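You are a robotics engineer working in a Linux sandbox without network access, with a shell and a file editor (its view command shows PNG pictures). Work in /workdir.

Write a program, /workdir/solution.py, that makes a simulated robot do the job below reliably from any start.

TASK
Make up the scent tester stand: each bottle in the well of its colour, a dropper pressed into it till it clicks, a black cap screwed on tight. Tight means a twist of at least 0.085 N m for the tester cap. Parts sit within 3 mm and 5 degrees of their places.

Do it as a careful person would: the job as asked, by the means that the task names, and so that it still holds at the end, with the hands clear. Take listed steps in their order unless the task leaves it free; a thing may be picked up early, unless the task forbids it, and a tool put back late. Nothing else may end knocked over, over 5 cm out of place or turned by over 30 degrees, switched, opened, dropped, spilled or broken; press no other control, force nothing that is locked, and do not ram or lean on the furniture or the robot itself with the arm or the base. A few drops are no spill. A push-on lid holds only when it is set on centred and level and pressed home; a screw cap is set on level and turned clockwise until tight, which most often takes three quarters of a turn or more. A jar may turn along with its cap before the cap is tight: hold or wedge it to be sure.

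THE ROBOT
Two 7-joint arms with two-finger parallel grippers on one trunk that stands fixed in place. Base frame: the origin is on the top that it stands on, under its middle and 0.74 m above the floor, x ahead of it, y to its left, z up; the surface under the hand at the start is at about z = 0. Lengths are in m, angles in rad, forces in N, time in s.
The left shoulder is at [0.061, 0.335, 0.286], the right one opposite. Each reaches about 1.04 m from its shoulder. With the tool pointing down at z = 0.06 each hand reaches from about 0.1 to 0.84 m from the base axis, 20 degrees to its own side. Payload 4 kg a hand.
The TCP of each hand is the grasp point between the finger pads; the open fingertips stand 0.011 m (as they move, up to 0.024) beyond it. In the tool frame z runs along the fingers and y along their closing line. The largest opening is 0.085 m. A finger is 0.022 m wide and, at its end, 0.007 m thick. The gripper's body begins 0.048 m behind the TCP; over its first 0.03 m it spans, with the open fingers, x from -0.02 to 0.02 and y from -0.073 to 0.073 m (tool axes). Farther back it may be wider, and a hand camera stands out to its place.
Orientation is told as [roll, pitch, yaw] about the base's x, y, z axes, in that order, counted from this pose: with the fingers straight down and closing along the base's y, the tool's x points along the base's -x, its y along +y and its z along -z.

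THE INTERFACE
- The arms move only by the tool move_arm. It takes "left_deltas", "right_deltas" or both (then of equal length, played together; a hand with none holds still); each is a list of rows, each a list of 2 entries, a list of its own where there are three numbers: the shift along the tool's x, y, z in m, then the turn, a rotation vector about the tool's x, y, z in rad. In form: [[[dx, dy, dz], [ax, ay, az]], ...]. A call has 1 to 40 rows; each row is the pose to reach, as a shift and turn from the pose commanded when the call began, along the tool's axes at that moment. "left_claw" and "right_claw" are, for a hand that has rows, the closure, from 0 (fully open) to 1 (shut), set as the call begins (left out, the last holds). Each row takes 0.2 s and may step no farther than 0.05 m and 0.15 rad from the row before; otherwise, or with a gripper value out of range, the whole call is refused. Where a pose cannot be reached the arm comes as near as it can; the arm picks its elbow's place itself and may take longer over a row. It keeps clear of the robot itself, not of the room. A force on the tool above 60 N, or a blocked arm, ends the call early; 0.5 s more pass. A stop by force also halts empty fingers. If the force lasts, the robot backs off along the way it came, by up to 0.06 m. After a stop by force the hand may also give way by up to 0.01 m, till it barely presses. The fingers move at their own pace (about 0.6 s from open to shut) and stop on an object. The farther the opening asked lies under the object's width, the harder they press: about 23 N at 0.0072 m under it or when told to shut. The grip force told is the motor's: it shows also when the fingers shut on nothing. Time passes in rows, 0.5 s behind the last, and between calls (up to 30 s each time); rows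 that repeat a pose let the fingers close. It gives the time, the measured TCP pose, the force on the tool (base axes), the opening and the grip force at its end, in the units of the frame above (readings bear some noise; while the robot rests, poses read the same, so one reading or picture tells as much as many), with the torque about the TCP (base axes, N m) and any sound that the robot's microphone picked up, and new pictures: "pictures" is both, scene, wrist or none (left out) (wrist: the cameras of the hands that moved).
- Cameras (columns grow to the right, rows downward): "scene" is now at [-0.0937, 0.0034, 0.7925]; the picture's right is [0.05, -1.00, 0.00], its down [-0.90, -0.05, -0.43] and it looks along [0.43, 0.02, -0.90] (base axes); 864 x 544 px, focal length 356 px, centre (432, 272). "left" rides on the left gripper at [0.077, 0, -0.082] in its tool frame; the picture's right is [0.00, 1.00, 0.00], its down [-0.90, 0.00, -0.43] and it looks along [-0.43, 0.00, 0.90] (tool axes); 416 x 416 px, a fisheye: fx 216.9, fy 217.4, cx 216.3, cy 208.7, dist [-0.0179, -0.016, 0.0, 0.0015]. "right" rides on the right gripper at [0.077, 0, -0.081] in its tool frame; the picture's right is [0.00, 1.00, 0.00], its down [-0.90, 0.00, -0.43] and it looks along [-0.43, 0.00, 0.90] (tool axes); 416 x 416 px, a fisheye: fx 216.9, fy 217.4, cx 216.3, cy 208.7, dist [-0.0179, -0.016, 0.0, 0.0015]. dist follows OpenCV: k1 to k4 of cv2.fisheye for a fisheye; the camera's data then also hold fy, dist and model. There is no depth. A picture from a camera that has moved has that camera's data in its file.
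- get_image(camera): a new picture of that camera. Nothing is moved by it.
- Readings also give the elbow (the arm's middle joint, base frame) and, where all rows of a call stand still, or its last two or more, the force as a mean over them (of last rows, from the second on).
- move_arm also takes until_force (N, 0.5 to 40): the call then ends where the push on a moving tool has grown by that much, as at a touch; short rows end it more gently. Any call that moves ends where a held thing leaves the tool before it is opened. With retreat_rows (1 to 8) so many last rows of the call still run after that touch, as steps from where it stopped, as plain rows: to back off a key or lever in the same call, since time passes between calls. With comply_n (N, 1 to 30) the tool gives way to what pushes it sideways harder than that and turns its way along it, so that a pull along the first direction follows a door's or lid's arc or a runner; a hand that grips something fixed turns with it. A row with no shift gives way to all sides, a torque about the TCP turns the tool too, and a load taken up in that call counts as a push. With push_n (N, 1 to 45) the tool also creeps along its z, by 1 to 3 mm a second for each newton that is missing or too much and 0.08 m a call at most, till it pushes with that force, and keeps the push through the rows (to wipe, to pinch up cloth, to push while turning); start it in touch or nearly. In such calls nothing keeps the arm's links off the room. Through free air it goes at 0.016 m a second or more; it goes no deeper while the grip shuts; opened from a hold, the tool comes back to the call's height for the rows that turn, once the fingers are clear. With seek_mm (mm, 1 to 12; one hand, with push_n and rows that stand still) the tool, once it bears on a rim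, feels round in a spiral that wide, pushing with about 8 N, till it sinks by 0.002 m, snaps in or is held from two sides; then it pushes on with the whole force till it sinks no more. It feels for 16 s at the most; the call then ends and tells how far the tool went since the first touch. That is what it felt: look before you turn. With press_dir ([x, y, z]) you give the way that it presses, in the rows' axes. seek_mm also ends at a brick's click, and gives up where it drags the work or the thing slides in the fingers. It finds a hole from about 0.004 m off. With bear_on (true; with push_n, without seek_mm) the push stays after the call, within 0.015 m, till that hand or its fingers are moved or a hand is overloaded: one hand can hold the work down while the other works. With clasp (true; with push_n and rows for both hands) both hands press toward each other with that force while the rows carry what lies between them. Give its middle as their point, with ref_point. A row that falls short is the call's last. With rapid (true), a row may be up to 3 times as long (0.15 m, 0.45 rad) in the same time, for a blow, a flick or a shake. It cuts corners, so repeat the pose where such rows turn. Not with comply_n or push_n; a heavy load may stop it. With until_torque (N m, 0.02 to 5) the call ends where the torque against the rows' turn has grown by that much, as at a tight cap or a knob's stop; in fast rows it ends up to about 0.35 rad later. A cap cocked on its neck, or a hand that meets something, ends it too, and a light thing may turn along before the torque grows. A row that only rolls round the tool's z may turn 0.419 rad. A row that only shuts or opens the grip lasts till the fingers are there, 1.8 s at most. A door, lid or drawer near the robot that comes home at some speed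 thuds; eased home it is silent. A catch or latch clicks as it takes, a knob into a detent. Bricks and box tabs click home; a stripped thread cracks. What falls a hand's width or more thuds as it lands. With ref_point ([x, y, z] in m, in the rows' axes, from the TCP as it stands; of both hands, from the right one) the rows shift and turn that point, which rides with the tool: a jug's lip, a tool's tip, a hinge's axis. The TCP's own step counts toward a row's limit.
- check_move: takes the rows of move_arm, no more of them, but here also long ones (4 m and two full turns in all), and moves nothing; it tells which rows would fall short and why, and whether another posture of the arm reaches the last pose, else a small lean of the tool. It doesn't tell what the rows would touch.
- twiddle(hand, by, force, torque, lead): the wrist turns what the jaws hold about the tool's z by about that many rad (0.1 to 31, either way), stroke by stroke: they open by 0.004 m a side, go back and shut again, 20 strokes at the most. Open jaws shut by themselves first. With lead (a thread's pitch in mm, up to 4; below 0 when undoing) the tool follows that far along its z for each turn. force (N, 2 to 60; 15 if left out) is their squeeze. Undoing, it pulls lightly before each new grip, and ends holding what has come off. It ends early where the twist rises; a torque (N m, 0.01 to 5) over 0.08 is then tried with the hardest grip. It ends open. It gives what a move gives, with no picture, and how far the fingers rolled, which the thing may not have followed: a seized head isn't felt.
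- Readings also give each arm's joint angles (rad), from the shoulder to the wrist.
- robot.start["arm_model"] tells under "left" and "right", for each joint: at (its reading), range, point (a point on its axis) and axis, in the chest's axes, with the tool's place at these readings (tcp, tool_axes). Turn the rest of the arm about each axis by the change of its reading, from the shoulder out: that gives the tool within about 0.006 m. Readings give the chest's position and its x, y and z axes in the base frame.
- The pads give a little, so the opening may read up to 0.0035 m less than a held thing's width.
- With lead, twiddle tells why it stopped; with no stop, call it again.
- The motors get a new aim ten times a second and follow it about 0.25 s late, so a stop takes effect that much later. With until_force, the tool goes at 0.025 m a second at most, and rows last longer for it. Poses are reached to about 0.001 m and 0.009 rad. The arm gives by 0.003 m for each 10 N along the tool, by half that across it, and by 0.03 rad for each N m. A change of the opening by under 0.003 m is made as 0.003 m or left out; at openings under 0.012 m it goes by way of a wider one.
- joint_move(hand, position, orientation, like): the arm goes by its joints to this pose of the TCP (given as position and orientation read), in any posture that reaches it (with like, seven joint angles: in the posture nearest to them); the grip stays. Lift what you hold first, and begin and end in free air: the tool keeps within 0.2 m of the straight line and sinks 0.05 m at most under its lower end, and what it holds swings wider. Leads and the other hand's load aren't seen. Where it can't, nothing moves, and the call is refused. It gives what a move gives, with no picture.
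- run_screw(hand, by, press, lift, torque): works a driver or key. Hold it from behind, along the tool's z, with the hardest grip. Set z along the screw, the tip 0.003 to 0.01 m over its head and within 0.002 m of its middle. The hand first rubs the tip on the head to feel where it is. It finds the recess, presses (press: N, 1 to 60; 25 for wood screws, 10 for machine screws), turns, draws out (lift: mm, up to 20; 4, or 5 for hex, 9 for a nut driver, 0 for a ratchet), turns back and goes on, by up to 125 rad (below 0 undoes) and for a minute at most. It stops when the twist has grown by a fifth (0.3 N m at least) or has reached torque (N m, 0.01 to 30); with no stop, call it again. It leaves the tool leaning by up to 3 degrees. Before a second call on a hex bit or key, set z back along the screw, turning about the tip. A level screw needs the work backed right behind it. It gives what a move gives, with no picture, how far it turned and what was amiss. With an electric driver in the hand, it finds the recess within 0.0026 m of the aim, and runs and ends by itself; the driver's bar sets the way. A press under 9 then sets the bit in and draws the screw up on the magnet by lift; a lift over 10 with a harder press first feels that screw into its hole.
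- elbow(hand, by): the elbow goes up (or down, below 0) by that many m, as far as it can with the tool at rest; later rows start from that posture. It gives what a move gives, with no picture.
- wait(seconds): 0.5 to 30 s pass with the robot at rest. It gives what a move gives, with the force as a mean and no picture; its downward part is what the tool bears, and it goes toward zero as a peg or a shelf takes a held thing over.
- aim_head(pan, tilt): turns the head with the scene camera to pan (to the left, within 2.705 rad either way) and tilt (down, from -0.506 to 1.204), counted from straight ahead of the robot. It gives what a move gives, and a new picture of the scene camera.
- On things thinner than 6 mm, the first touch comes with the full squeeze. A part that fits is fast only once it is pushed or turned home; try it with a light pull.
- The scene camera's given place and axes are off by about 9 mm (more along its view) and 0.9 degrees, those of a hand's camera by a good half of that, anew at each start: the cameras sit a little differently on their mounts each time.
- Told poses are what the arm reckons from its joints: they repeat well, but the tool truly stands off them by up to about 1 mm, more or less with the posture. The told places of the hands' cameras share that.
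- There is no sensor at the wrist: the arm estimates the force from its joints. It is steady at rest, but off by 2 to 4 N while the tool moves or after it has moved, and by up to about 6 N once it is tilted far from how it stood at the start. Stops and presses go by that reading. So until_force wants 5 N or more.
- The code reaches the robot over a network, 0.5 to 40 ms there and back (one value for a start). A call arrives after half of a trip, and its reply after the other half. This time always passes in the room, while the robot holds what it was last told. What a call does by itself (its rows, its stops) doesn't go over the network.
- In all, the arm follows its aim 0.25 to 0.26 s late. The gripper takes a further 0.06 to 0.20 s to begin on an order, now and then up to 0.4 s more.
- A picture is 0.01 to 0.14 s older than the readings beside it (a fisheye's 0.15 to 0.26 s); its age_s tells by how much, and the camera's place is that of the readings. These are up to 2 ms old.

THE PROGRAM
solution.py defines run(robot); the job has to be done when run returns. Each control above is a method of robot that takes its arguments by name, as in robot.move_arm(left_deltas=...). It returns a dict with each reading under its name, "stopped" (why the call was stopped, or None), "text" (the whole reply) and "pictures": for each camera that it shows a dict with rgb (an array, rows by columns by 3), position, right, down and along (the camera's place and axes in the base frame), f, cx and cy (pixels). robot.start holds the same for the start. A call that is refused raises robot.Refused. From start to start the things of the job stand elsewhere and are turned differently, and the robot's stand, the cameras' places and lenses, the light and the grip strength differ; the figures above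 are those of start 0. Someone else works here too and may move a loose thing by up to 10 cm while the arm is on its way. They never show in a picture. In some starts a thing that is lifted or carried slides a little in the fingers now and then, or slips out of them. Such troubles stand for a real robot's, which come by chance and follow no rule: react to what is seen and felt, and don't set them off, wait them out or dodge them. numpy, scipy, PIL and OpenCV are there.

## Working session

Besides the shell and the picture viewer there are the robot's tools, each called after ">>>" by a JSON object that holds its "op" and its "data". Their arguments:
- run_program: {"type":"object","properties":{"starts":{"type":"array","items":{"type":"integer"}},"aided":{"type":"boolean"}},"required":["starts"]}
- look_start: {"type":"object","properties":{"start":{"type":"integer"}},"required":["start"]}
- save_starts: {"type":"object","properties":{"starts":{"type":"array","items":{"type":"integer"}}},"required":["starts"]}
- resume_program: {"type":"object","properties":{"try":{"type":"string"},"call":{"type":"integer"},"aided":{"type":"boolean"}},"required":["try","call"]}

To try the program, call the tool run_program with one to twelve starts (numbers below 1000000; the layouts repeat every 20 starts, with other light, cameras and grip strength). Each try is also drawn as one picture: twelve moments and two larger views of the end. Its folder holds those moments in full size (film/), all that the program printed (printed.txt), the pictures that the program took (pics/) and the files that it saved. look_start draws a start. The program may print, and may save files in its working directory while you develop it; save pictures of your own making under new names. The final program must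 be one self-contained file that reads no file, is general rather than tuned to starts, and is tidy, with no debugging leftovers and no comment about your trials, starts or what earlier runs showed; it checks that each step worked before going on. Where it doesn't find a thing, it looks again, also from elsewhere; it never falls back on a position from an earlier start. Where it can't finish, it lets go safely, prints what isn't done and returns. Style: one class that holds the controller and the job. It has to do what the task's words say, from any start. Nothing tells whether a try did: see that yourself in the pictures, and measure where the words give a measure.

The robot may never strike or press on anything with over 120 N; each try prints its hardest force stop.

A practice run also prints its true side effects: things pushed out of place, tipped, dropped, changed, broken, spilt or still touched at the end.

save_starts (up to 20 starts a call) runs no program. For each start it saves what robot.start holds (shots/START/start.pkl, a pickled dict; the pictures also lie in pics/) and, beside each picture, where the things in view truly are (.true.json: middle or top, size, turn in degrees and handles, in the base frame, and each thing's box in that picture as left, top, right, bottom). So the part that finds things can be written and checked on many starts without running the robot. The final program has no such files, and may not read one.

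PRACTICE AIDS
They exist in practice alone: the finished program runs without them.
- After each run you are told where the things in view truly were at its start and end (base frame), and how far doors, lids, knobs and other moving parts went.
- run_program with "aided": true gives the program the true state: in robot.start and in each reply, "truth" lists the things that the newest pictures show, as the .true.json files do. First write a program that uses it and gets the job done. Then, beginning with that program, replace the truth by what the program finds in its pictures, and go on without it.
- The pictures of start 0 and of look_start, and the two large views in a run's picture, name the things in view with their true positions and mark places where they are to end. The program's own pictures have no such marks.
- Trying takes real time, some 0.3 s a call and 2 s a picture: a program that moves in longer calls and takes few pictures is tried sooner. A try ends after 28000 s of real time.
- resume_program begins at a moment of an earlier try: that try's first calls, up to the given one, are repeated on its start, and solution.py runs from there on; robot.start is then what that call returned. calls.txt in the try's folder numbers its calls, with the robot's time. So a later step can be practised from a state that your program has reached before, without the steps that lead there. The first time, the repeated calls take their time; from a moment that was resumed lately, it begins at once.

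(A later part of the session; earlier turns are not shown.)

View /workdir/pics/m.png

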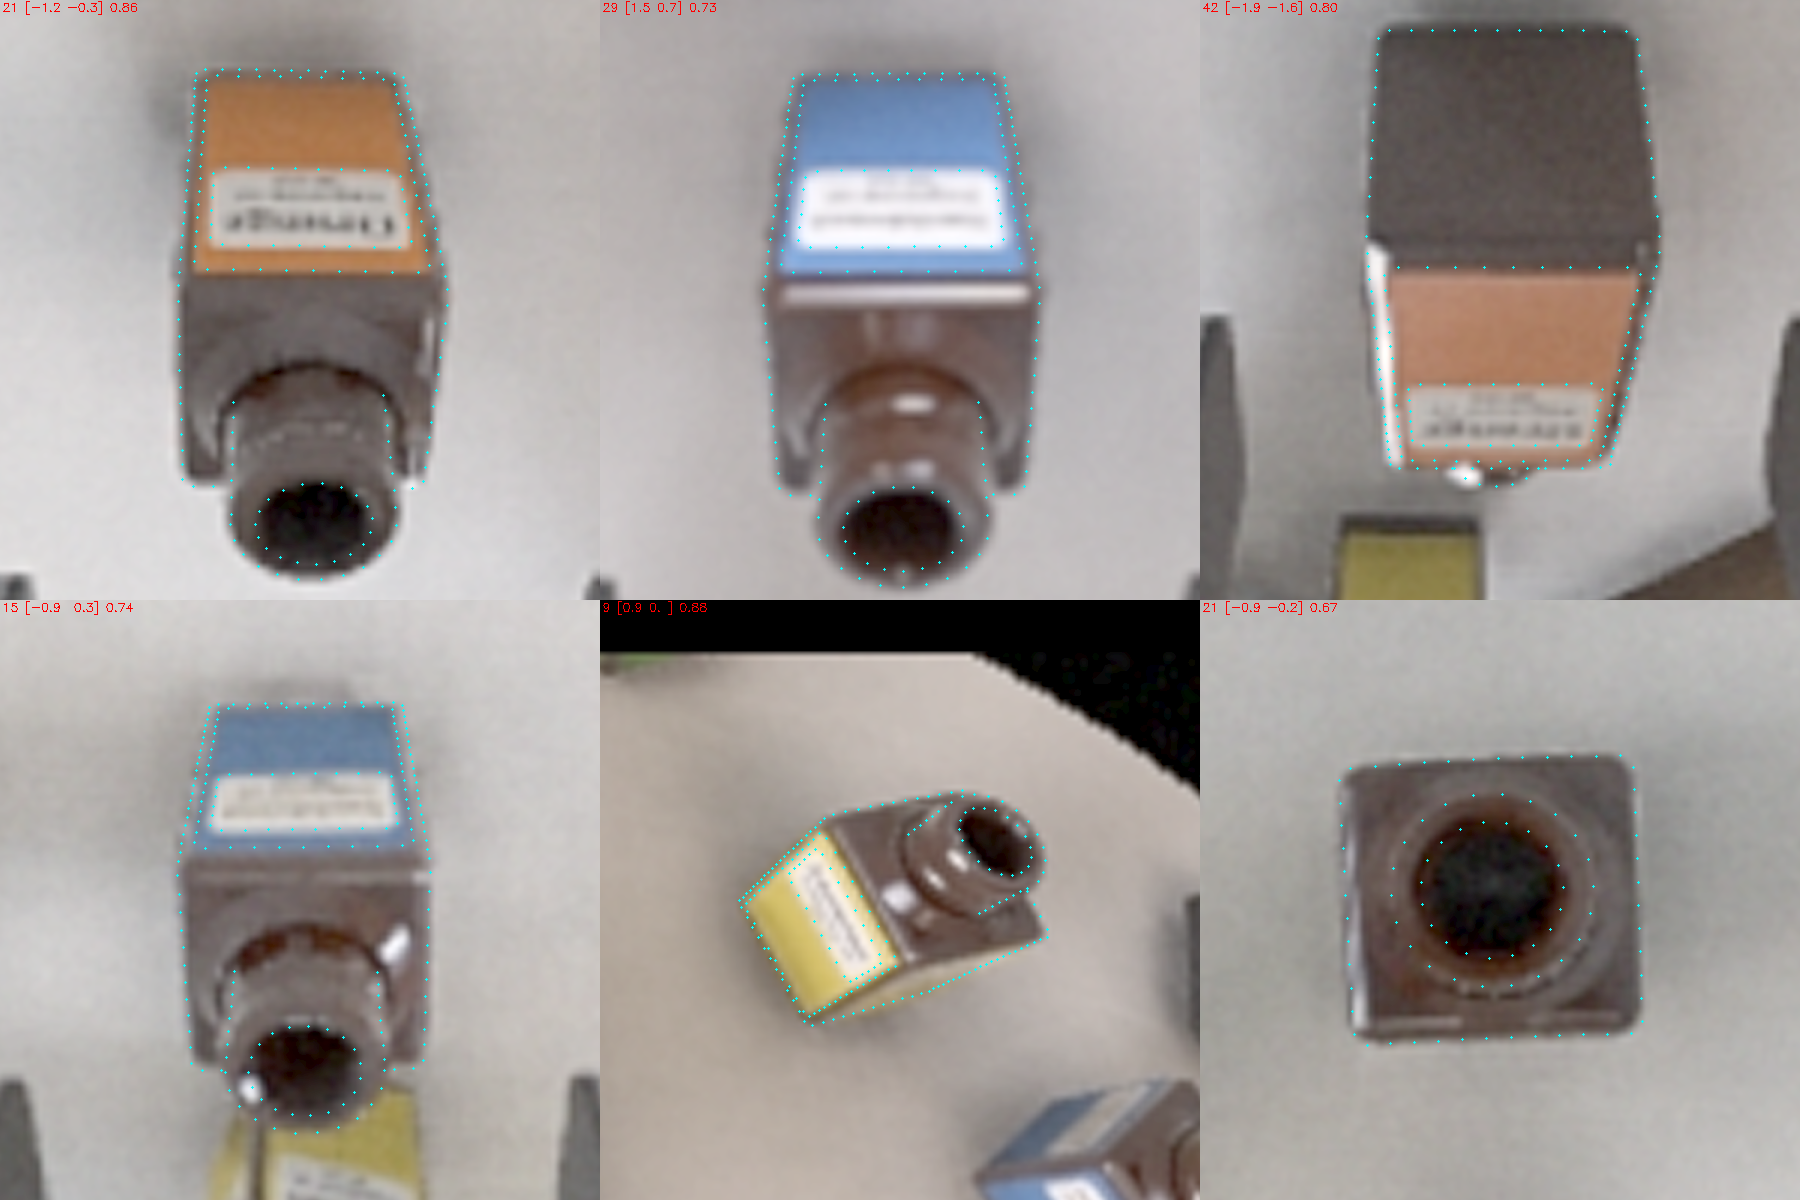

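```bash
cd /workdir; wc -l src/*.py; cat src/a_head.py
```

```text
  193 src/a_head.py
  268 src/b_optics.py
  266 src/c_motion.py
  187 src/d_vision.py
  195 src/e_plan.py
  236 src/f_job.py
 1345 total
"""Makes up the scent tester stand: bottles into their wells, then droppers, then caps.

Upright bottles are carried by one hand. A part that lies on its side is taken across its
foot by one hand and passed to the other, which holds it along its axis and sets it in from
above. Poses are 4 x 4 matrices; a part's own z points from its foot to its head.
"""
from functools import cache
from itertools import product
from types import SimpleNamespace as Data

import cv2
import numpy as np
from numpy.linalg import inv, norm
from scipy.optimize import least_squares, linear_sum_assignment
from scipy.spatial.transform import Rotation

X, Y, Z = np.eye(3)
HANDS = ('left', 'right')
OTHER = {'left': 'right', 'right': 'left'}
SIDE = {'left': 1, 'right': -1}
DOWN = np.diag([-1., 1., -1., 1.])
ACROSS = np.array([[0, 0, 1, 0], [0, -1, 0, 0], [1, 0, 0, 0], [0, 0, 0, 1.]])
ALONG = np.array([[0, 1, 0, 0], [1, 0, 0, 0], [0, 0, -1, 0], [0, 0, 0, 1.]])
STILL = [[0, 0, 0], [0, 0, 0]]
WIDEST = 0.085
TRAVEL_HEIGHT = 0.18
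TRAVEL_FLOOR = 0.11
SWIVELS = np.array([0, -0.3, 0.3, -0.6, 0.6, -0.9, 0.9])
JOINT_LIMITS = np.array([2.9, 2.1, 2.6, 2.49, 2.6, 1.97, 2.85])
CAP_TORQUE = 0.13

TABLE = (0.85, 1.22)
CARD = Data(width=0.42, height=0.3, lean=0.6, setback=0.23)
WELLS = [(0.056 * index, 0.005) for index in range(-2, 3)]
TAGS = [(x, -0.026) for x, _ in WELLS]
STAND = Data(half=(0.148, 0.04, 0.015), tags=TAGS)
BOARD = Data(half=(0.115, 0.018, 0.007), tags=[])

# solids: (round, from, to, half width) along the axis.  lying: height and droop of the axis.
# edge, bite: where the giver's pad ends along the axis and how far it reaches past the axis.
# reach: the part's middle along the taker's tool.  seat: its middle when set in.  top: its top.
PARTS = {
    'bottle': Data(half=(0.015, 0.015, 0.037), lying=(0.015, 0), edge=-0.016, bite=0.011,
                   foot_width=0.030, head_width=0.030, openings=(0.052, 0.04), reach=0.023,
                   seat=0.049, top=0.086, crease=0,
                   solids=((False, -0.036, 0.0168, 0.0145), (True, 0.0168, 0.0367, 0.0085))),
    'dropper': Data(half=(0.0085, 0.0085, 0.012), lying=(0.0076, 0.215), edge=-0.0065, bite=0.006,
                    foot_width=0.0112, head_width=0.0128, openings=(0.028, 0.021), reach=0.024,
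                    seat=0.091, top=0.103, crease=0.7,
                    solids=((True, -0.012, -0.005, 0.0056), (True, -0.005, -0.003, 0.0085),
                            (True, -0.003, 0.0063, 0.0065), (True, 0.0063, 0.012, 0.00225))),
    'cap': Data(half=(0.013, 0.013, 0.0175), lying=(0.013, 0), edge=-0.003, bite=0.0095,
                foot_width=0.0256, head_width=0.0256, openings=(0.043, 0.035), reach=0.0245,
                seat=0.095, top=0.113, crease=0.3,
                solids=((True, -0.0173, 0.0173, 0.0129),)),
}
KINDS = tuple(PARTS)
LABEL = Data(bore=0.006, fields=((0.0129, -0.033, 0.0132), (0.0113, -0.0082, 0.0085)))


def shift(offset):
    pose = np.eye(4)
    pose[:3, 3] = offset
    return pose


def turn(vector):
    pose = np.eye(4)
    pose[:3, :3] = Rotation.from_rotvec(vector).as_matrix()
    return pose


def nudge(numbers):
    """The pose that a shift and a rotation vector lead to."""
    return shift(numbers[:3]) @ turn(numbers[3:6])


def flat(x, y, yaw, z=0.0):
    return shift([x, y, z]) @ turn(yaw * Z)


def moved(pose, points):
    return np.asarray(points) @ pose[:3, :3].T + pose[:3, 3]


def unit(vectors):
    return vectors / (norm(vectors, axis=-1, keepdims=True) + 1e-12)


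def heading(vector):
    return np.arctan2(vector[1], vector[0])


def wrapped(angle):
    return (angle + np.pi) % (2 * np.pi) - np.pi


def between(start, end):
    """The shift and the rotation vector that lead from one pose to another, in its axes."""
    step = inv(start) @ end
    return step[:3, 3], Rotation.from_matrix(step[:3, :3]).as_rotvec()


def zyz(matrices):
    return np.stack([np.arctan2(matrices[..., 1, 2], matrices[..., 0, 2]),
                     np.arccos(np.clip(matrices[..., 2, 2], -1, 1)),
                     np.arctan2(matrices[..., 2, 1], -matrices[..., 2, 0])], -1)


def lying_pose(kind, x, y, yaw):
    """A part on its side with its head toward yaw; its own x points down."""
    height, droop = PARTS[kind].lying
    return flat(x, y, yaw, height) @ turn((np.pi / 2 + droop) * Y)


def upright_pose(kind, x, y, yaw):
    return flat(x, y, yaw, PARTS[kind].half[2])


def is_upright(pose):
    return abs(pose[2, 2]) > 0.7


def approach(goal, height):
    """The poses by which a goal is approached: at travelling height, just above it, and itself."""
    return [shift(max(TRAVEL_HEIGHT - goal[2, 3], height) * Z) @ goal, shift(height * Z) @ goal, goal]


def block(pose, half, radius=0.0):
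    """An obstacle: a box, grown by a radius, as one row of numbers."""
    return np.r_[pose[:3, :3].ravel(), pose[:3, 3], half, radius]


def ball_blocks(balls):
    return [block(shift(ball[:3]), (0, 0, 0), ball[3]) for ball in balls]


def gaps(balls, blocks):
    """The distance from each ball (x, y, z, radius) to the nearest obstacle."""
    blocks = np.asarray(blocks)
    axes = blocks[:, :9].reshape(-1, 3, 3)
    local = balls[..., :3] @ np.hstack(axes) - np.einsum('mi,mij->mj', blocks[:, 9:12], axes).ravel()
    beyond = np.abs(local.reshape(*balls.shape[:-1], -1, 3)) - blocks[:, 12:15]
    distance = norm(np.maximum(beyond, 0), axis=-1) + np.minimum(beyond.max(-1), 0)
    return (distance - blocks[:, 15]).min(-1) - balls[..., 3]


def placed(poses, balls):
    """Balls given in a tool's frame, at each of the tool's poses."""
    poses = np.asarray(poses)
    centres = np.einsum('nij,mj->nmi', poses[:, :3, :3], balls[:, :3]) + poses[:, None, :3, 3]
    return np.dstack([centres, np.tile(balls[:, 3], (len(poses), 1))])


def tip_reach(opening):
    """How far the fingertips stand beyond the TCP."""
    return np.sqrt(0.05715 ** 2 - (0.0372 - (WIDEST - opening) / 2) ** 2) - 0.0324


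def finger_balls(opening):
    tip, half = tip_reach(opening), opening / 2
    balls = [(x, half + 0.0035, tip - back, 0.0036)
             for x, back in product((-0.008, 0, 0.008), (0.003, 0.011))]
    balls += [(x, half + 0.006, tip - back, 0.0065) for x, back in product((-0.005, 0.005), (0.02, 0.03))]
    return np.array(balls + [(x, -y, z, r) for x, y, z, r in balls])


def body_balls(opening):
    """The finger links, the gripper's body and what is mounted on it."""
    tip, half = tip_reach(opening), opening / 2
    balls = [(x, half + out, tip - back, 0.011)
             for x, (out, back) in product((-0.009, 0.009), ((0.008, 0.042), (0.021, 0.051)))]
    balls += [(0, half / 2 + 0.038, tip - 0.072, 0.016), (0, 0.054, tip - 0.092, 0.016),
              (0, 0.018, -0.08, 0.03), (0.056, 0.024, -0.165, 0.03)]
    balls += [(x, -y, z, r) for x, y, z, r in balls]
    balls += [(0, 0, -back, 0.044) for back in (0.115, 0.15, 0.19, 0.23, 0.27)]
    return np.array(balls + [(0.08, 0, -0.092, 0.026), (0.05, 0, -0.11, 0.025), (-0.04, 0, -0.125, 0.02)])


def hand_balls(opening, held=None):
    balls = np.vstack([finger_balls(opening), body_balls(opening)])
    if held is None:
        return balls
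    wide, _, long = PARTS[held.kind].half
    ends = moved(held.offset, [(wide - long) * Z, (long - wide) * Z])
    return np.vstack([balls, np.c_[ends, [1.2 * wide] * 2]])


def lowest_tip(pose, opening):
    corners = [(x, side * (width / 2 + 0.007), tip_reach(width))
               for x, side, width in product((-0.011, 0.011), (-1, 1), opening)]
    return moved(pose, corners)[:, 2].min()
```

```bash
cd /workdir; cat src/b_optics.py
```

```text
def project(view, points):
    """The pixels at which points of the base frame show."""
    local = (np.asarray(points) - view.pose[:3, 3]) @ view.pose[:3, :3]
    if view.dist is None:
        return local[..., :2] / np.maximum(local[..., 2:], 1e-3) * view.focal + view.centre
    radius = norm(local[..., :2], axis=-1, keepdims=True) + 1e-12
    angle = np.minimum(np.arctan2(radius, local[..., 2:]), 1.5)
    return local[..., :2] / radius * angle * np.polyval(view.dist, angle ** 2) * view.focal + view.centre


def sample(image, pixels):
    """The image's values at any array of pixels; zero outside of it."""
    flatter = np.asarray(pixels, np.float32).reshape(-1, 2)
    padded = np.vstack([flatter, np.zeros((-len(flatter) % 1024, 2), np.float32)]).reshape(-1, 1024, 2)
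    values = cv2.remap(image, padded, None, cv2.INTER_LINEAR).reshape(-1, *image.shape[2:])
    return values[:len(flatter)].reshape(pixels.shape[:-1] + image.shape[2:])


def plane_grid(xs, ys, z):
    return np.stack(np.broadcast_arrays(xs[:, None], ys[None, :], z), -1)


def blur(image, sigma):
    return cv2.GaussianBlur(image, (0, 0), sigma)


def spread(image, rows, columns):
    return cv2.dilate(image, np.ones((rows, columns), np.uint8))



def edge_field(rgb):
    """How clearly an edge runs through each pixel and which way, as a vector of the doubled angle."""
    down, right = np.gradient(blur(rgb, 0.7), axis=(0, 1))
    field = np.dstack([(right ** 2 - down ** 2).mean(2), 2 * (right * down).mean(2)])
    slope = np.sqrt(norm(field, axis=2)) + 1e-6
    field /= (slope * (blur(slope, 2.5) + 1.5))[..., None]
    return field - blur(field, 5)


def line(start, end, spacing):
    """An edge: points along it, each with the piece of it that the point stands for."""
    count = int(norm(end - start) / spacing) + 1
    piece = np.tile((end - start) / count, (count, 1))
    return np.c_[start + piece * (np.arange(count)[:, None] + 0.5), piece]


def polygon(corners, spacing):
    return np.vstack([line(start, end, spacing) for start, end in zip(corners, np.roll(corners, -1, 0))])


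def rectangle(middle, half, spacing):
    return polygon(np.array([(1, 1, 0), (-1, 1, 0), (-1, -1, 0), (1, -1, 0)]) * (*half[:2], 0) + middle, spacing)


def circle(height, radius, spacing):
    angles = np.linspace(0, 2 * np.pi, int(2 * np.pi * radius / spacing) + 2)[1:]
    x, y, step = radius * np.cos(angles), radius * np.sin(angles), angles[0]
    return np.c_[x, y, np.full_like(x, height), -y * step, x * step, 0 * x]


@cache
def rims(kind):
    """The edges of a part's solids that do not depend on where it is seen from."""
    spacing, edges = PARTS[kind].half[0] / 6, []
    for is_round, low, high, half in PARTS[kind].solids:
        for height in (low, high):
            edges.append(circle(height, half, spacing) if is_round else rectangle(height * Z, (half, half), spacing))
        for x, y in () if is_round else product((-half, half), repeat=2):
            edges.append(line(np.array((x, y, low)), np.array((x, y, high)), spacing))
    return np.vstack(edges)


@cache
def bottle_marks(quarter):
    """The mouth of a bottle, or the label and its name field on one of the four sides."""
    if quarter is None:
        return circle(PARTS['bottle'].solids[-1][2], LABEL.bore, 0.002)
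    face = turn(quarter * np.pi / 2 * Z)
    return np.vstack([polygon(moved(face, [(0.015, -half, low), (0.015, half, low), (0.015, half, high),
                                           (0.015, -half, high)]), 0.003) for half, low, high in LABEL.fields])


def cast(kind, eye, sights):
    """How far along rays from the eye a part is met, and its normals there; all in the part's axes."""
    depth, normals = np.full(len(sights), np.inf), np.zeros_like(sights)
    for is_round, low, high, half in PARTS[kind].solids:
        crossings = (np.array([[(-half, -half, low)], [(half, half, high)]]) - eye) / (sights + 1e-12)
        near, far = crossings.min(0), crossings.max(0)
        if is_round:
            slant = (sights[:, :2] ** 2).sum(1, keepdims=True) + 1e-12
            middle = -sights[:, :2] @ eye[:2, None] / slant
            root = np.sqrt(np.maximum(middle ** 2 - (eye[:2] @ eye[:2] - half ** 2) / slant, 0))
            near[:, :2], far[:, :2] = middle - root, middle + root
        entry = near.max(1)
        hit = (entry < far.min(1) - 0.0007) & (entry < depth)
        depth[hit] = entry[hit]
        normals[hit] = np.where(near[hit, 2:] == entry[hit, None], Z,
                                (eye + sights[hit] * entry[hit, None]) * (1, 1, 0) / half)
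    return depth, normals


def outline(kind, view, pose):
    """The edges of a part at this pose that show in the view; creases count for less than its contour."""
    part, eye = PARTS[kind], moved(inv(pose), view.pose[:3, 3])
    edges = [rims(kind)]
    for (is_round, low, high, half), side in product(part.solids, (-1, 1)):
        if is_round and norm(eye[:2]) > half:
            angle = heading(eye) + side * np.arccos(half / norm(eye[:2]))
            foot = np.array((half * np.cos(angle), half * np.sin(angle), low))
            edges.append(line(foot, foot + (high - low) * Z, part.half[0] / 6))
    edges = np.vstack(edges)
    behind = cast(kind, eye, unit(edges[:, :3] - eye))[0] - norm(edges[:, :3] - eye, axis=1)
    edges[behind < 0.0005, 3:] *= part.crease
    edges = [edges[(behind > -0.0005) & edges[:, 3:].any(1)]]
    if kind == 'bottle':
        facing = unit(eye) @ np.array([X, Y, -X, -Y, Z]).T - np.r_[[0.015] * 4, 0.037] / norm(eye)
        edges += [bottle_marks(quarter) for quarter, slope in zip((0, 1, 2, 3, None), facing) if slope > 0.15]
    return np.vstack(edges)


def drawn(view, pose, edges):
    """Where edges show in the picture: their pixels, their normals and their lengths there."""
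    pixels, ends = project(view, moved(pose, [edges[:, :3], edges[:, :3] + edges[:, 3:]]))
    return pixels, unit(ends - pixels)[:, ::-1] * (1, -1), norm(ends - pixels, axis=1)


def response(field, pixels, normals):
    """How well the picture's edges at these pixels agree with these normals."""
    values, (x, y) = sample(field, pixels), np.moveaxis(normals, -1, 0)
    return values[..., 0] * (x * x - y * y) + values[..., 1] * 2 * x * y


def agreement(view, pose, edges):
    """How well the picture bears the edges out, and what share of them is in sight."""
    pixels, normals, lengths = drawn(view, pose, edges)
    weights = lengths * sample(view.clear, pixels)
    return response(view.edges, pixels, normals) @ weights / (weights.sum() + 1), weights.sum() / lengths.sum()


def matches(view, pose, edges, reach, slide):
    """How far off, along its normal, the picture shows each piece of the edges, and how surely."""
    pixels, normals, lengths = drawn(view, pose, edges)
    shifts = plane_grid(*[np.arange(-slide, slide + 1)] * 2, 0)[..., :2].reshape(-1, 1, 2)
    start = shifts[(response(view.soft, pixels + shifts, normals) @ lengths).argmax()]
    tried = np.linspace(-reach, reach, 25)[:, None]
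    scores = response(view.edges, pixels + start + tried[..., None] * normals, normals)
    misses = tried[(scores * (1 - 0.4 * (tried / reach) ** 2)).argmax(0), 0] + (start * normals).sum(1)
    weights = np.clip(scores.max(0) - 0.2, 0, 1) * np.minimum(lengths, 3) * sample(view.clear, pixels + start)
    return pixels, normals, misses, weights


def fit(sights, spreads, reaches, slide=0):
    """Finds the numbers, each about within its spread, that lay shapes onto the edges in pictures.

    A sight is a view, a shape (edges, or a kind of part) and a function from the numbers to its pose.
    """
    spreads = np.array(spreads, float)
    numbers = np.zeros(len(spreads))
    for reach in reaches:
        rows = []
        for view, shape, place in sights:
            pose = place(numbers)
            edges = outline(shape, view, pose) if isinstance(shape, str) else shape
            pixels, normals, misses, weights = matches(view, pose, edges, reach, slide)
            nudged = project(view, [moved(place(numbers + step), edges[:, :3]) for step in 1e-6 * np.eye(len(spreads))])
            rows.append(np.c_[misses, weights, ((nudged - pixels) * normals).sum(2).T / 1e-6])
        rows = np.vstack(rows)
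        misses, weights, slopes = rows[:, 0], rows[:, 1], rows[:, 2:]
        change, slide = np.zeros(len(spreads)), 0
        for tolerance in reach * np.array([10, 1, 0.5, 0.25, 0.25]):
            pull = slopes.T * weights / (1 + ((misses - slopes @ change) / tolerance) ** 2)
            change = np.linalg.solve(pull @ slopes + np.diag(spreads ** -2), pull @ misses - numbers / spreads ** 2)
        numbers = numbers + change
    return numbers


def cover(view, blocks, margin=0.0):
    """Marks the pixels that show none of the obstacles."""
    mask = np.ones(view.colour.shape[:2], np.float32)
    cube = np.array(list(product((-1, 0, 1), repeat=3)))
    for row in blocks:
        corners = (np.unique(cube * row[12:15], axis=0) @ row[:9].reshape(3, 3).T + row[9:12])[:, None]
        points = (corners + unit(cube) * (1.06 * row[15] + margin)).reshape(-1, 3)
        points = points[unit(points - view.pose[:3, 3]) @ view.pose[:3, 2] > 0.15]
        if len(points) > 2:
            cv2.fillConvexPoly(mask, cv2.convexHull(np.int32(project(view, points).round().clip(-3000, 3000))), 0)
    return mask


def rays(view):
    """The direction in which each pixel of a fisheye looks."""
    offsets = (np.dstack(np.indices(view.grey.shape)[::-1]) - view.centre) / view.focal
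    angles = np.linspace(0, 1.5, 100)
    angle = np.interp(norm(offsets, axis=2), angles * np.polyval(view.dist, angles ** 2), angles)[..., None]
    return np.float32(np.dstack([unit(offsets) * np.sin(angle), np.cos(angle)]) @ view.pose[:3, :3].T)


def tones(colour, table):
    """How each pixel's colour differs from that of the bare table around it."""
    level = np.median(colour[table > 0], axis=0) if table.any() else np.zeros(3)
    tone = colour - level.astype(np.float32)
    for darkest in (0.8, 0.4):
        bare = table * (tone.mean(2) > -darkest) * (np.ptp(tone, axis=2) < darkest / 2)
        small = cv2.resize(np.dstack([tone * bare[..., None], bare]), None, fx=0.25, fy=0.25, interpolation=cv2.INTER_AREA)
        small = cv2.resize(blur(small, 4) + 0.05 * blur(small, 12), colour.shape[1::-1])
        tone = tone - small[..., :3] / (small[..., 3:] + 1e-3)
    return tone


def top_edges(fixture):
    """The edges on the top of the stand or the board."""
    top = 2 * fixture.half[2]
    return np.vstack([rectangle(top * Z, fixture.half, 0.004)]
                     + [rectangle((*tag, top), (0.024, 0.01), 0.004) for tag in fixture.tags])


def pad_edges(opening):
    """The light strips on the sides of the finger pads that face the hand's camera."""
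    tip = tip_reach(opening) - 0.0044
    strip = np.array([(0.011, opening / 2 + out, tip - back)
                      for out, back in ((0.0018, 0), (0.0065, 0), (0.0065, 0.0337), (0.0018, 0.0337))])
    return np.vstack([polygon(strip * (1, side, 1), 0.0012) for side in (1, -1)])


def peaks(image, least, size):
    """The pixels at which an image has its highest local maxima, highest first."""
    rows, columns = np.nonzero((image >= spread(image, size, size)) & (image > least))
    return np.c_[columns, rows][np.argsort(-image[rows, columns])]


def search(view, kind, upright, anchor, pixel, radius):
    """Finds the pose on the table at which a part, with its anchor point near a pixel, fits best."""
    rest, tried = upright_pose if upright else lying_pose, []
    turns = (np.pi / 2 if kind == 'bottle' else 0.1) if upright else np.pi if kind == 'cap' else 2 * np.pi
    eye, sight = view.pose[:3, 3], sample(view.rays, np.array(pixel, float))
    shifts = plane_grid(*[np.arange(-radius, radius + 1, 1.5)] * 2, 0)[..., :2].reshape(-1, 1, 2)
    for yaw in np.arange(0, turns - 0.01, np.pi / 20):
        pose = rest(kind, 0, 0, yaw)
        point = moved(pose, anchor * Z)
        onto = lambda ray: shift(eye + ray * (point[2] - eye[2]) / min(ray[2], -0.1) - point) @ pose
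        pixels, normals, lengths = drawn(view, onto(sight), outline(kind, view, onto(sight)))
        scores = response(view.soft, pixels + shifts, normals) @ lengths / lengths.sum()
        tried.append((scores.max(), onto(sample(view.rays, pixel + shifts[scores.argmax(), 0]))))
    scores = np.array([score for score, _ in tried])
    scores[(scores < np.roll(scores, 1)) | (scores < np.roll(scores, -1))] = -1
    found = [settle(view, kind, tried[index][1]) for index in np.argsort(-scores)[:3] if scores[index] > -1]
    return max(found, key=lambda sighting: sighting.score)


def settle(view, kind, pose):
    """Fits a part on the table to a view, starting from a pose that is nearly right."""
    def place(numbers):
        return shift(pose[:3, 3]) @ flat(*numbers) @ shift(-pose[:3, 3]) @ pose

    pose = place(fit([(view, kind, place)], (0.003, 0.003, 0.15), (2.5, 1.5, 1)))
    score, share = agreement(view, pose, outline(kind, view, pose))
    return Data(kind=kind, pose=pose, score=score, share=share, distance=norm(pose[:3, 3] - view.pose[:3, 3]))


def silhouette(view, kind, pose):
    """Marks the pixels that a part at this pose covers."""
    mask = np.zeros(view.grey.shape, np.float32)
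    for is_round, low, high, half in PARTS[kind].solids:
        ends = [circle(z, half, half / 3) if is_round else rectangle(z * Z, (half, half), half / 3) for z in (low, high)]
        cv2.fillConvexPoly(mask, cv2.convexHull(np.int32(project(view, moved(pose, np.vstack(ends)[:, :3])).round())), 1)
    return mask
```

```bash
cd /workdir; cat src/c_motion.py
```

```text
class TesterStand:
    """The controller and the job."""

    def __init__(self, robot):
        self.robot = robot
        self.state = robot.start
        self.random = np.random.default_rng(0)
        self.arms = {hand: self.arm_model(hand) for hand in HANDS}
        self.held = dict.fromkeys(HANDS)
        self.mounts = {}
        self.corner = self.card = self.stand = self.board = self.tags = None
        self.things = []
        self.last_place = np.array([0.3, 0.0])
        self.failed = []
        self.sounds = ''
        self.trying = None
        self.finished = False
        self.level = [0] * len(WELLS)

    # Kinematics

    def arm_model(self, hand):
        model, chest = self.state['arm_model'][hand], np.array(self.state['chest position'])
        points = np.array(model['point']) + chest
        twists = np.zeros((7, 4, 4))
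        for twist, axis, point in zip(twists, unit(np.array(model['axis'])), points):
            twist[:3, :3] = np.cross(np.eye(3), axis)
            twist[:3, 3] = -np.cross(axis, point)
        tool = shift(np.array(model['tcp']) + chest)
        tool[:3, :3] = np.array(model['tool_axes']).T
        side = SIDE[hand]
        return Data(at=np.array(model['at']), points=points, twists=twists, tool=tool,
                    shoulder=np.r_[points[0, :2], points[1, 2]],
                    signs=np.array([-side, 1, side, 1, side, 1, side]),
                    upper=norm(points[3] - points[1]), fore=norm(points[5] - points[3]),
                    last=norm(tool[:3, 3] - points[5]))

    def forward(self, hand, postures):
        """The tool's poses and the joints' places for a list of postures."""
        arm = self.arms[hand]
        angles = (np.asarray(postures) - arm.at)[:, :, None, None]
        steps = np.eye(4) + np.sin(angles) * arm.twists + (1 - np.cos(angles)) * (arm.twists @ arm.twists)
        chain, joints = np.eye(4), []
        for index, point in enumerate(arm.points):
            chain = chain @ steps[:, index]
            joints.append(chain[:, :3, :3] @ point + chain[:, :3, 3])
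        return chain @ arm.tool, np.stack(joints, 1)

    def inverse(self, hand, poses):
        """A posture for each pose and elbow swivel; NaN where the arm cannot take it."""
        arm = self.arms[hand]
        poses = np.repeat(np.asarray(poses), len(SWIVELS), axis=0)
        swivel = np.tile(SWIVELS, len(poses) // len(SWIVELS))[:, None]
        wrist = poses[:, :3, 3] - arm.last * poses[:, :3, 2] - arm.shoulder
        for _ in range(3):
            span, along = norm(wrist, axis=1, keepdims=True), unit(wrist)
            up = unit(Z - along * along[:, 2:])
            out = np.cos(swivel) * up + np.sin(swivel) * np.cross(along, up)
            cosine = np.clip((arm.upper ** 2 + span ** 2 - arm.fore ** 2) / (2 * arm.upper * span), -1, 0.999)
            upper = cosine * along + np.sqrt(1 - cosine ** 2) * out
            fore = unit(wrist - arm.upper * upper)
            hinge = unit(np.cross(upper, fore))
            first = zyz(np.stack([np.cross(hinge, upper), hinge, upper], -1))
            back = np.abs(first[:, 2]) > np.pi / 2
            first[back] = first[back] * (1, -1, 1) + (np.pi, 0, np.pi)
            elbow = np.arccos(np.clip((upper * fore).sum(1), -1, 1))
            forearm = np.stack([np.cross(hinge, fore), hinge, fore], 1)
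            last = zyz(forearm @ poses[:, :3, :3] * (-1, -1, 1))
            postures = wrapped(np.c_[first, elbow, last] * arm.signs)
            miss = poses[:, :3, 3] - self.forward(hand, postures)[0][:, :3, 3]
            wrist = wrist + miss
        postures[(norm(miss, axis=1) > 0.003) | (np.abs(postures) > JOINT_LIMITS).any(1)
                 | (postures[:, 3] < 0.25)] = np.nan
        return postures.reshape(-1, len(SWIVELS), 7)

    def pose(self, hand):
        pose = shift(self.state[hand + '_position'])
        pose[:3, :3] = Rotation.from_euler('xyz', self.state[hand + '_orientation']).as_matrix()
        return pose @ DOWN

    def posture(self, hand):
        return np.array(self.state[hand + '_joint angles'])

    def width(self, hand):
        return self.state[hand + '_grip_width']

    # Clearance

    def link_balls(self, hand, postures):
        joints = self.forward(hand, postures)[1]
        shoulder, elbow, wrist = joints[:, 1], joints[:, 3], joints[:, 5]
        centres = [shoulder + (elbow - shoulder) * part for part in (0.4, 0.55, 0.7, 0.85, 1)]
        centres += [elbow + (wrist - elbow) * part for part in (0.2, 0.4, 0.6, 0.8, 1)]
        radii = [0.055] * 3 + [0.07, 0.07, 0.06] + [0.05] * 3 + [0.055]
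        return np.dstack([np.stack(centres, 1), np.tile(radii, (len(joints), 1))])

    def arm_balls(self, hand, postures):
        tool = placed(self.forward(hand, postures)[0], hand_balls(self.width(hand), self.held[hand]))
        return np.concatenate([self.link_balls(hand, postures), tool], 1)

    def arm_blocks(self, hand):
        return ball_blocks(self.arm_balls(hand, [self.posture(hand)])[0])

    def columns(self):
        """The columns on which the arms stand."""
        return [row for arm in self.arms.values() for row in (
            block(shift(arm.shoulder), (0, 0, 0), 0.068),
            block(shift(arm.shoulder * (1, 1, 0.5)), (0, 0, arm.shoulder[2] / 2), 0.049))]

    def room(self):
        """The walls, the card, the trunk and the arms' columns."""
        back, left = self.corner
        blocks = [block(shift([back + 0.5, 0, 0]), (0.5, 2, 2)), block(shift([0, left + 0.5, 0]), (2, 0.5, 2)),
                  block(shift([-0.1, 0, 0.5]), (0.11, 0.02, 0.5), 0.02), block(shift(0.0475 * Z), (0.07, 0.028, 0.0475)),
                  block(np.eye(4), (0.02, 0.02, 0.01), 0.03)] + self.columns()
        if self.card is None:
            return blocks + [block(self.card_pose(back - CARD.setback, left - TABLE[1] / 2, 0),
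                                   (0.02, 1, CARD.height), 0.01)]
        return blocks + [block(self.card @ shift(CARD.height / 2 * Z), (0, CARD.width / 2, CARD.height / 2), 0.01)]

    @staticmethod
    def card_pose(x, y, yaw):
        return flat(x, y, yaw) @ turn(CARD.lean * Y)

    def seat(self, well, height):
        return self.stand @ shift([*WELLS[well], height])

    def clutter(self, but_thing=None, but_well=None):
        """The room and all that stands on the table."""
        blocks = self.room() + self.stand_blocks(but_well)
        if self.board is not None:
            blocks.append(block(self.board @ shift(BOARD.half[2] * Z), BOARD.half))
        return blocks + [block(thing.pose, PARTS[thing.kind].half) for thing in self.things if thing is not but_thing]

    def stations(self, hand, poses):
        """The best run of postures through the poses with its cost, or None."""
        runs = self.inverse(hand, poses).transpose(1, 0, 2)
        steps = np.abs(np.diff(runs, axis=1, prepend=runs[:, :1])).max((1, 2))
        usable = steps < 1.5
        if not usable.any():
            return None
        runs = runs[usable]
        clear = gaps(self.link_balls(hand, runs.reshape(-1, 7)), self.room()).reshape(len(runs), -1).min(1)
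        slack = (JOINT_LIMITS - np.abs(runs)).min((1, 2))
        cost = (0.4 * np.abs(SWIVELS[usable]) + 0.08 * np.abs(runs[:, 0] - self.posture(hand)).max(1)
                + 8 * np.maximum(0.08 - clear, 0) + 1.5 * np.maximum(0.3 - slack, 0)
                + np.maximum(0.7 - runs[:, :, 3].min(1), 0) + np.where(clear > 0.005, 0, np.inf))
        best = cost.argmin()
        return Data(hand=hand, poses=poses, postures=runs[best], cost=cost[best]) if cost[best] < np.inf else None

    # Motion

    def command(self, control, **arguments):
        """Calls the robot, and notices a thing that has left the fingers."""
        self.state = getattr(self.robot, control)(**arguments)
        self.sounds += str(self.state.get('heard', ''))
        for hand in HANDS:
            held = self.held[hand]
            if held is not None and self.width(hand) < 0.6 * held.width:
                self.held[hand] = None
                raise RuntimeError(f'the {held.kind} slipped out of the {hand} hand')
        return self.state

    def rows(self, hand, poses, pace=0.035, spin=0.14):
        start = last = self.pose(hand)
        rows = []
        for pose in poses:
            offset, rotation = between(last, pose)
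            count = int(max(norm(offset) / pace, norm(rotation) / spin)) + 1
            for part in np.arange(1, count + 1) / count:
                step = between(start, last @ shift(offset * part) @ turn(rotation * part))
                rows.append([vector.tolist() for vector in step])
            last = pose
        return rows

    def glide(self, hand, *poses, **options):
        """Moves the tool along straight lines; tells whether it was stopped."""
        return self.command('move_arm', **{hand + '_deltas': self.rows(hand, poses)}, **options)['stopped']

    def reach(self, hand, *poses, **options):
        """Moves the tool along straight lines that have to be free."""
        stopped = self.glide(hand, *poses, **options)
        offset, rotation = between(self.pose(hand), poses[-1])
        if norm(offset) > 0.004 or norm(rotation) > 0.04:
            raise RuntimeError(f'the {hand} hand fell short: {stopped}')

    def press(self, hand, force, rows=5, **options):
        return self.command('move_arm', **{hand + '_deltas': [STILL] * rows}, push_n=force, **options)

    def set_opening(self, hand, opening):
        if opening == 0 or abs(opening - self.width(hand)) > 0.002:
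            self.command('move_arm', **{hand + '_deltas': [STILL], hand + '_claw': max(0, 1 - opening / WIDEST)})
        return self.width(hand)

    def let_go(self, hand, opening):
        self.held[hand] = None
        self.set_opening(hand, opening)

    def rise(self, hand):
        """Draws the hand straight up to where it can travel."""
        pose = self.pose(hand)
        if pose[2, 3] < TRAVEL_HEIGHT - 0.025:
            self.glide(hand, shift((TRAVEL_HEIGHT - pose[2, 3]) * Z) @ pose)

    def route(self, hand, goal):
        """Postures that lead to the goal clear of everything, or None."""
        start = self.posture(hand)
        blocks = self.room() + self.arm_blocks(OTHER[hand]) + [block(np.eye(4), (2, 2, TRAVEL_FLOOR))]
        needed = np.minimum(gaps(self.arm_balls(hand, [start, goal]), blocks).min() - 0.002, 0.005)

        def free(first, last):
            count = int(np.abs(last - first).max() / 0.1) + 2
            return all(gaps(self.arm_balls(hand, part), blocks).min() > needed
                       for part in np.array_split(np.linspace(first, last, count), count // 8 + 1))

        if free(start, goal):
            return [goal]
        noise = self.random.normal(size=(300, 7)) * (0.3, 0.25, 0.2, 0.3, 0.2, 0.3, 0) - (0, 0.2, 0, 0, 0, 0, 0)
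        vias = np.clip(start + (goal - start) * self.random.random((300, 7)) + noise, -JOINT_LIMITS, JOINT_LIMITS)
        vias = vias[np.argsort(norm(vias - start, axis=1) + norm(vias - goal, axis=1))]
        return next(([via, goal] for via in vias if free(via, via) and free(start, via) and free(via, goal)), None)

    def swing(self, hand, route, pose=None):
        """Follows a route by the joints, in legs short enough to be taken directly."""
        legs = []
        for first, last in zip([self.posture(hand)] + route, route):
            legs += list(np.linspace(first, last, int(np.abs(last - first).max() / 2) + 2)[1:])
        poses = list(self.forward(hand, legs)[0])
        if pose is not None:
            poses[-1] = pose
        for posture, target in zip(legs, poses):
            orientation = Rotation.from_matrix((target @ DOWN)[:3, :3]).as_euler('xyz')
            reply = self.command('joint_move', hand=hand, position=target[:3, 3].tolist(),
                                 orientation=orientation.tolist(), like=posture.tolist())
            if reply['stopped']:
                raise RuntimeError(f'the {hand} arm was stopped on its way: {reply["stopped"]}')

    def park(self, hand):
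        """Raises the arm out of the way of the other arm and of the head's camera."""
        posture = np.r_[np.array([0.3 * SIDE[hand], -0.25, 0, 1.35, 0, 1.5]) * self.arms[hand].signs[:6],
                        np.clip(self.posture(hand)[6], -2.6, 2.6)]
        if np.abs(posture - self.posture(hand)).max() > 0.15:
            self.rise(hand)
            route = self.route(hand, posture)
            if route is None:
                raise RuntimeError(f'the {hand} arm has no way to its parking place')
            self.swing(hand, route)

    def travel(self, run, meeting=False):
        """Takes an arm to the first pose of a run; the other arm makes room for the whole run."""
        hand, other = run.hand, OTHER[run.hand]
        self.rise(hand)
        crowded = not meeting and gaps(self.arm_balls(hand, run.postures), self.arm_blocks(other)).min() < 0.06
        route = None if crowded else self.route(hand, run.postures[0])
        if route is None and not meeting:
            self.park(other)
            route = self.route(hand, run.postures[0])
        if route is None:
            raise RuntimeError(f'the {hand} arm finds no free way')
        self.swing(hand, route, run.poses[0])

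    def can_reach(self, hand, *poses):
        reply = self.robot.check_move(**{hand + '_deltas': self.rows(hand, poses)})
        return 'fall short' not in reply['text']
```

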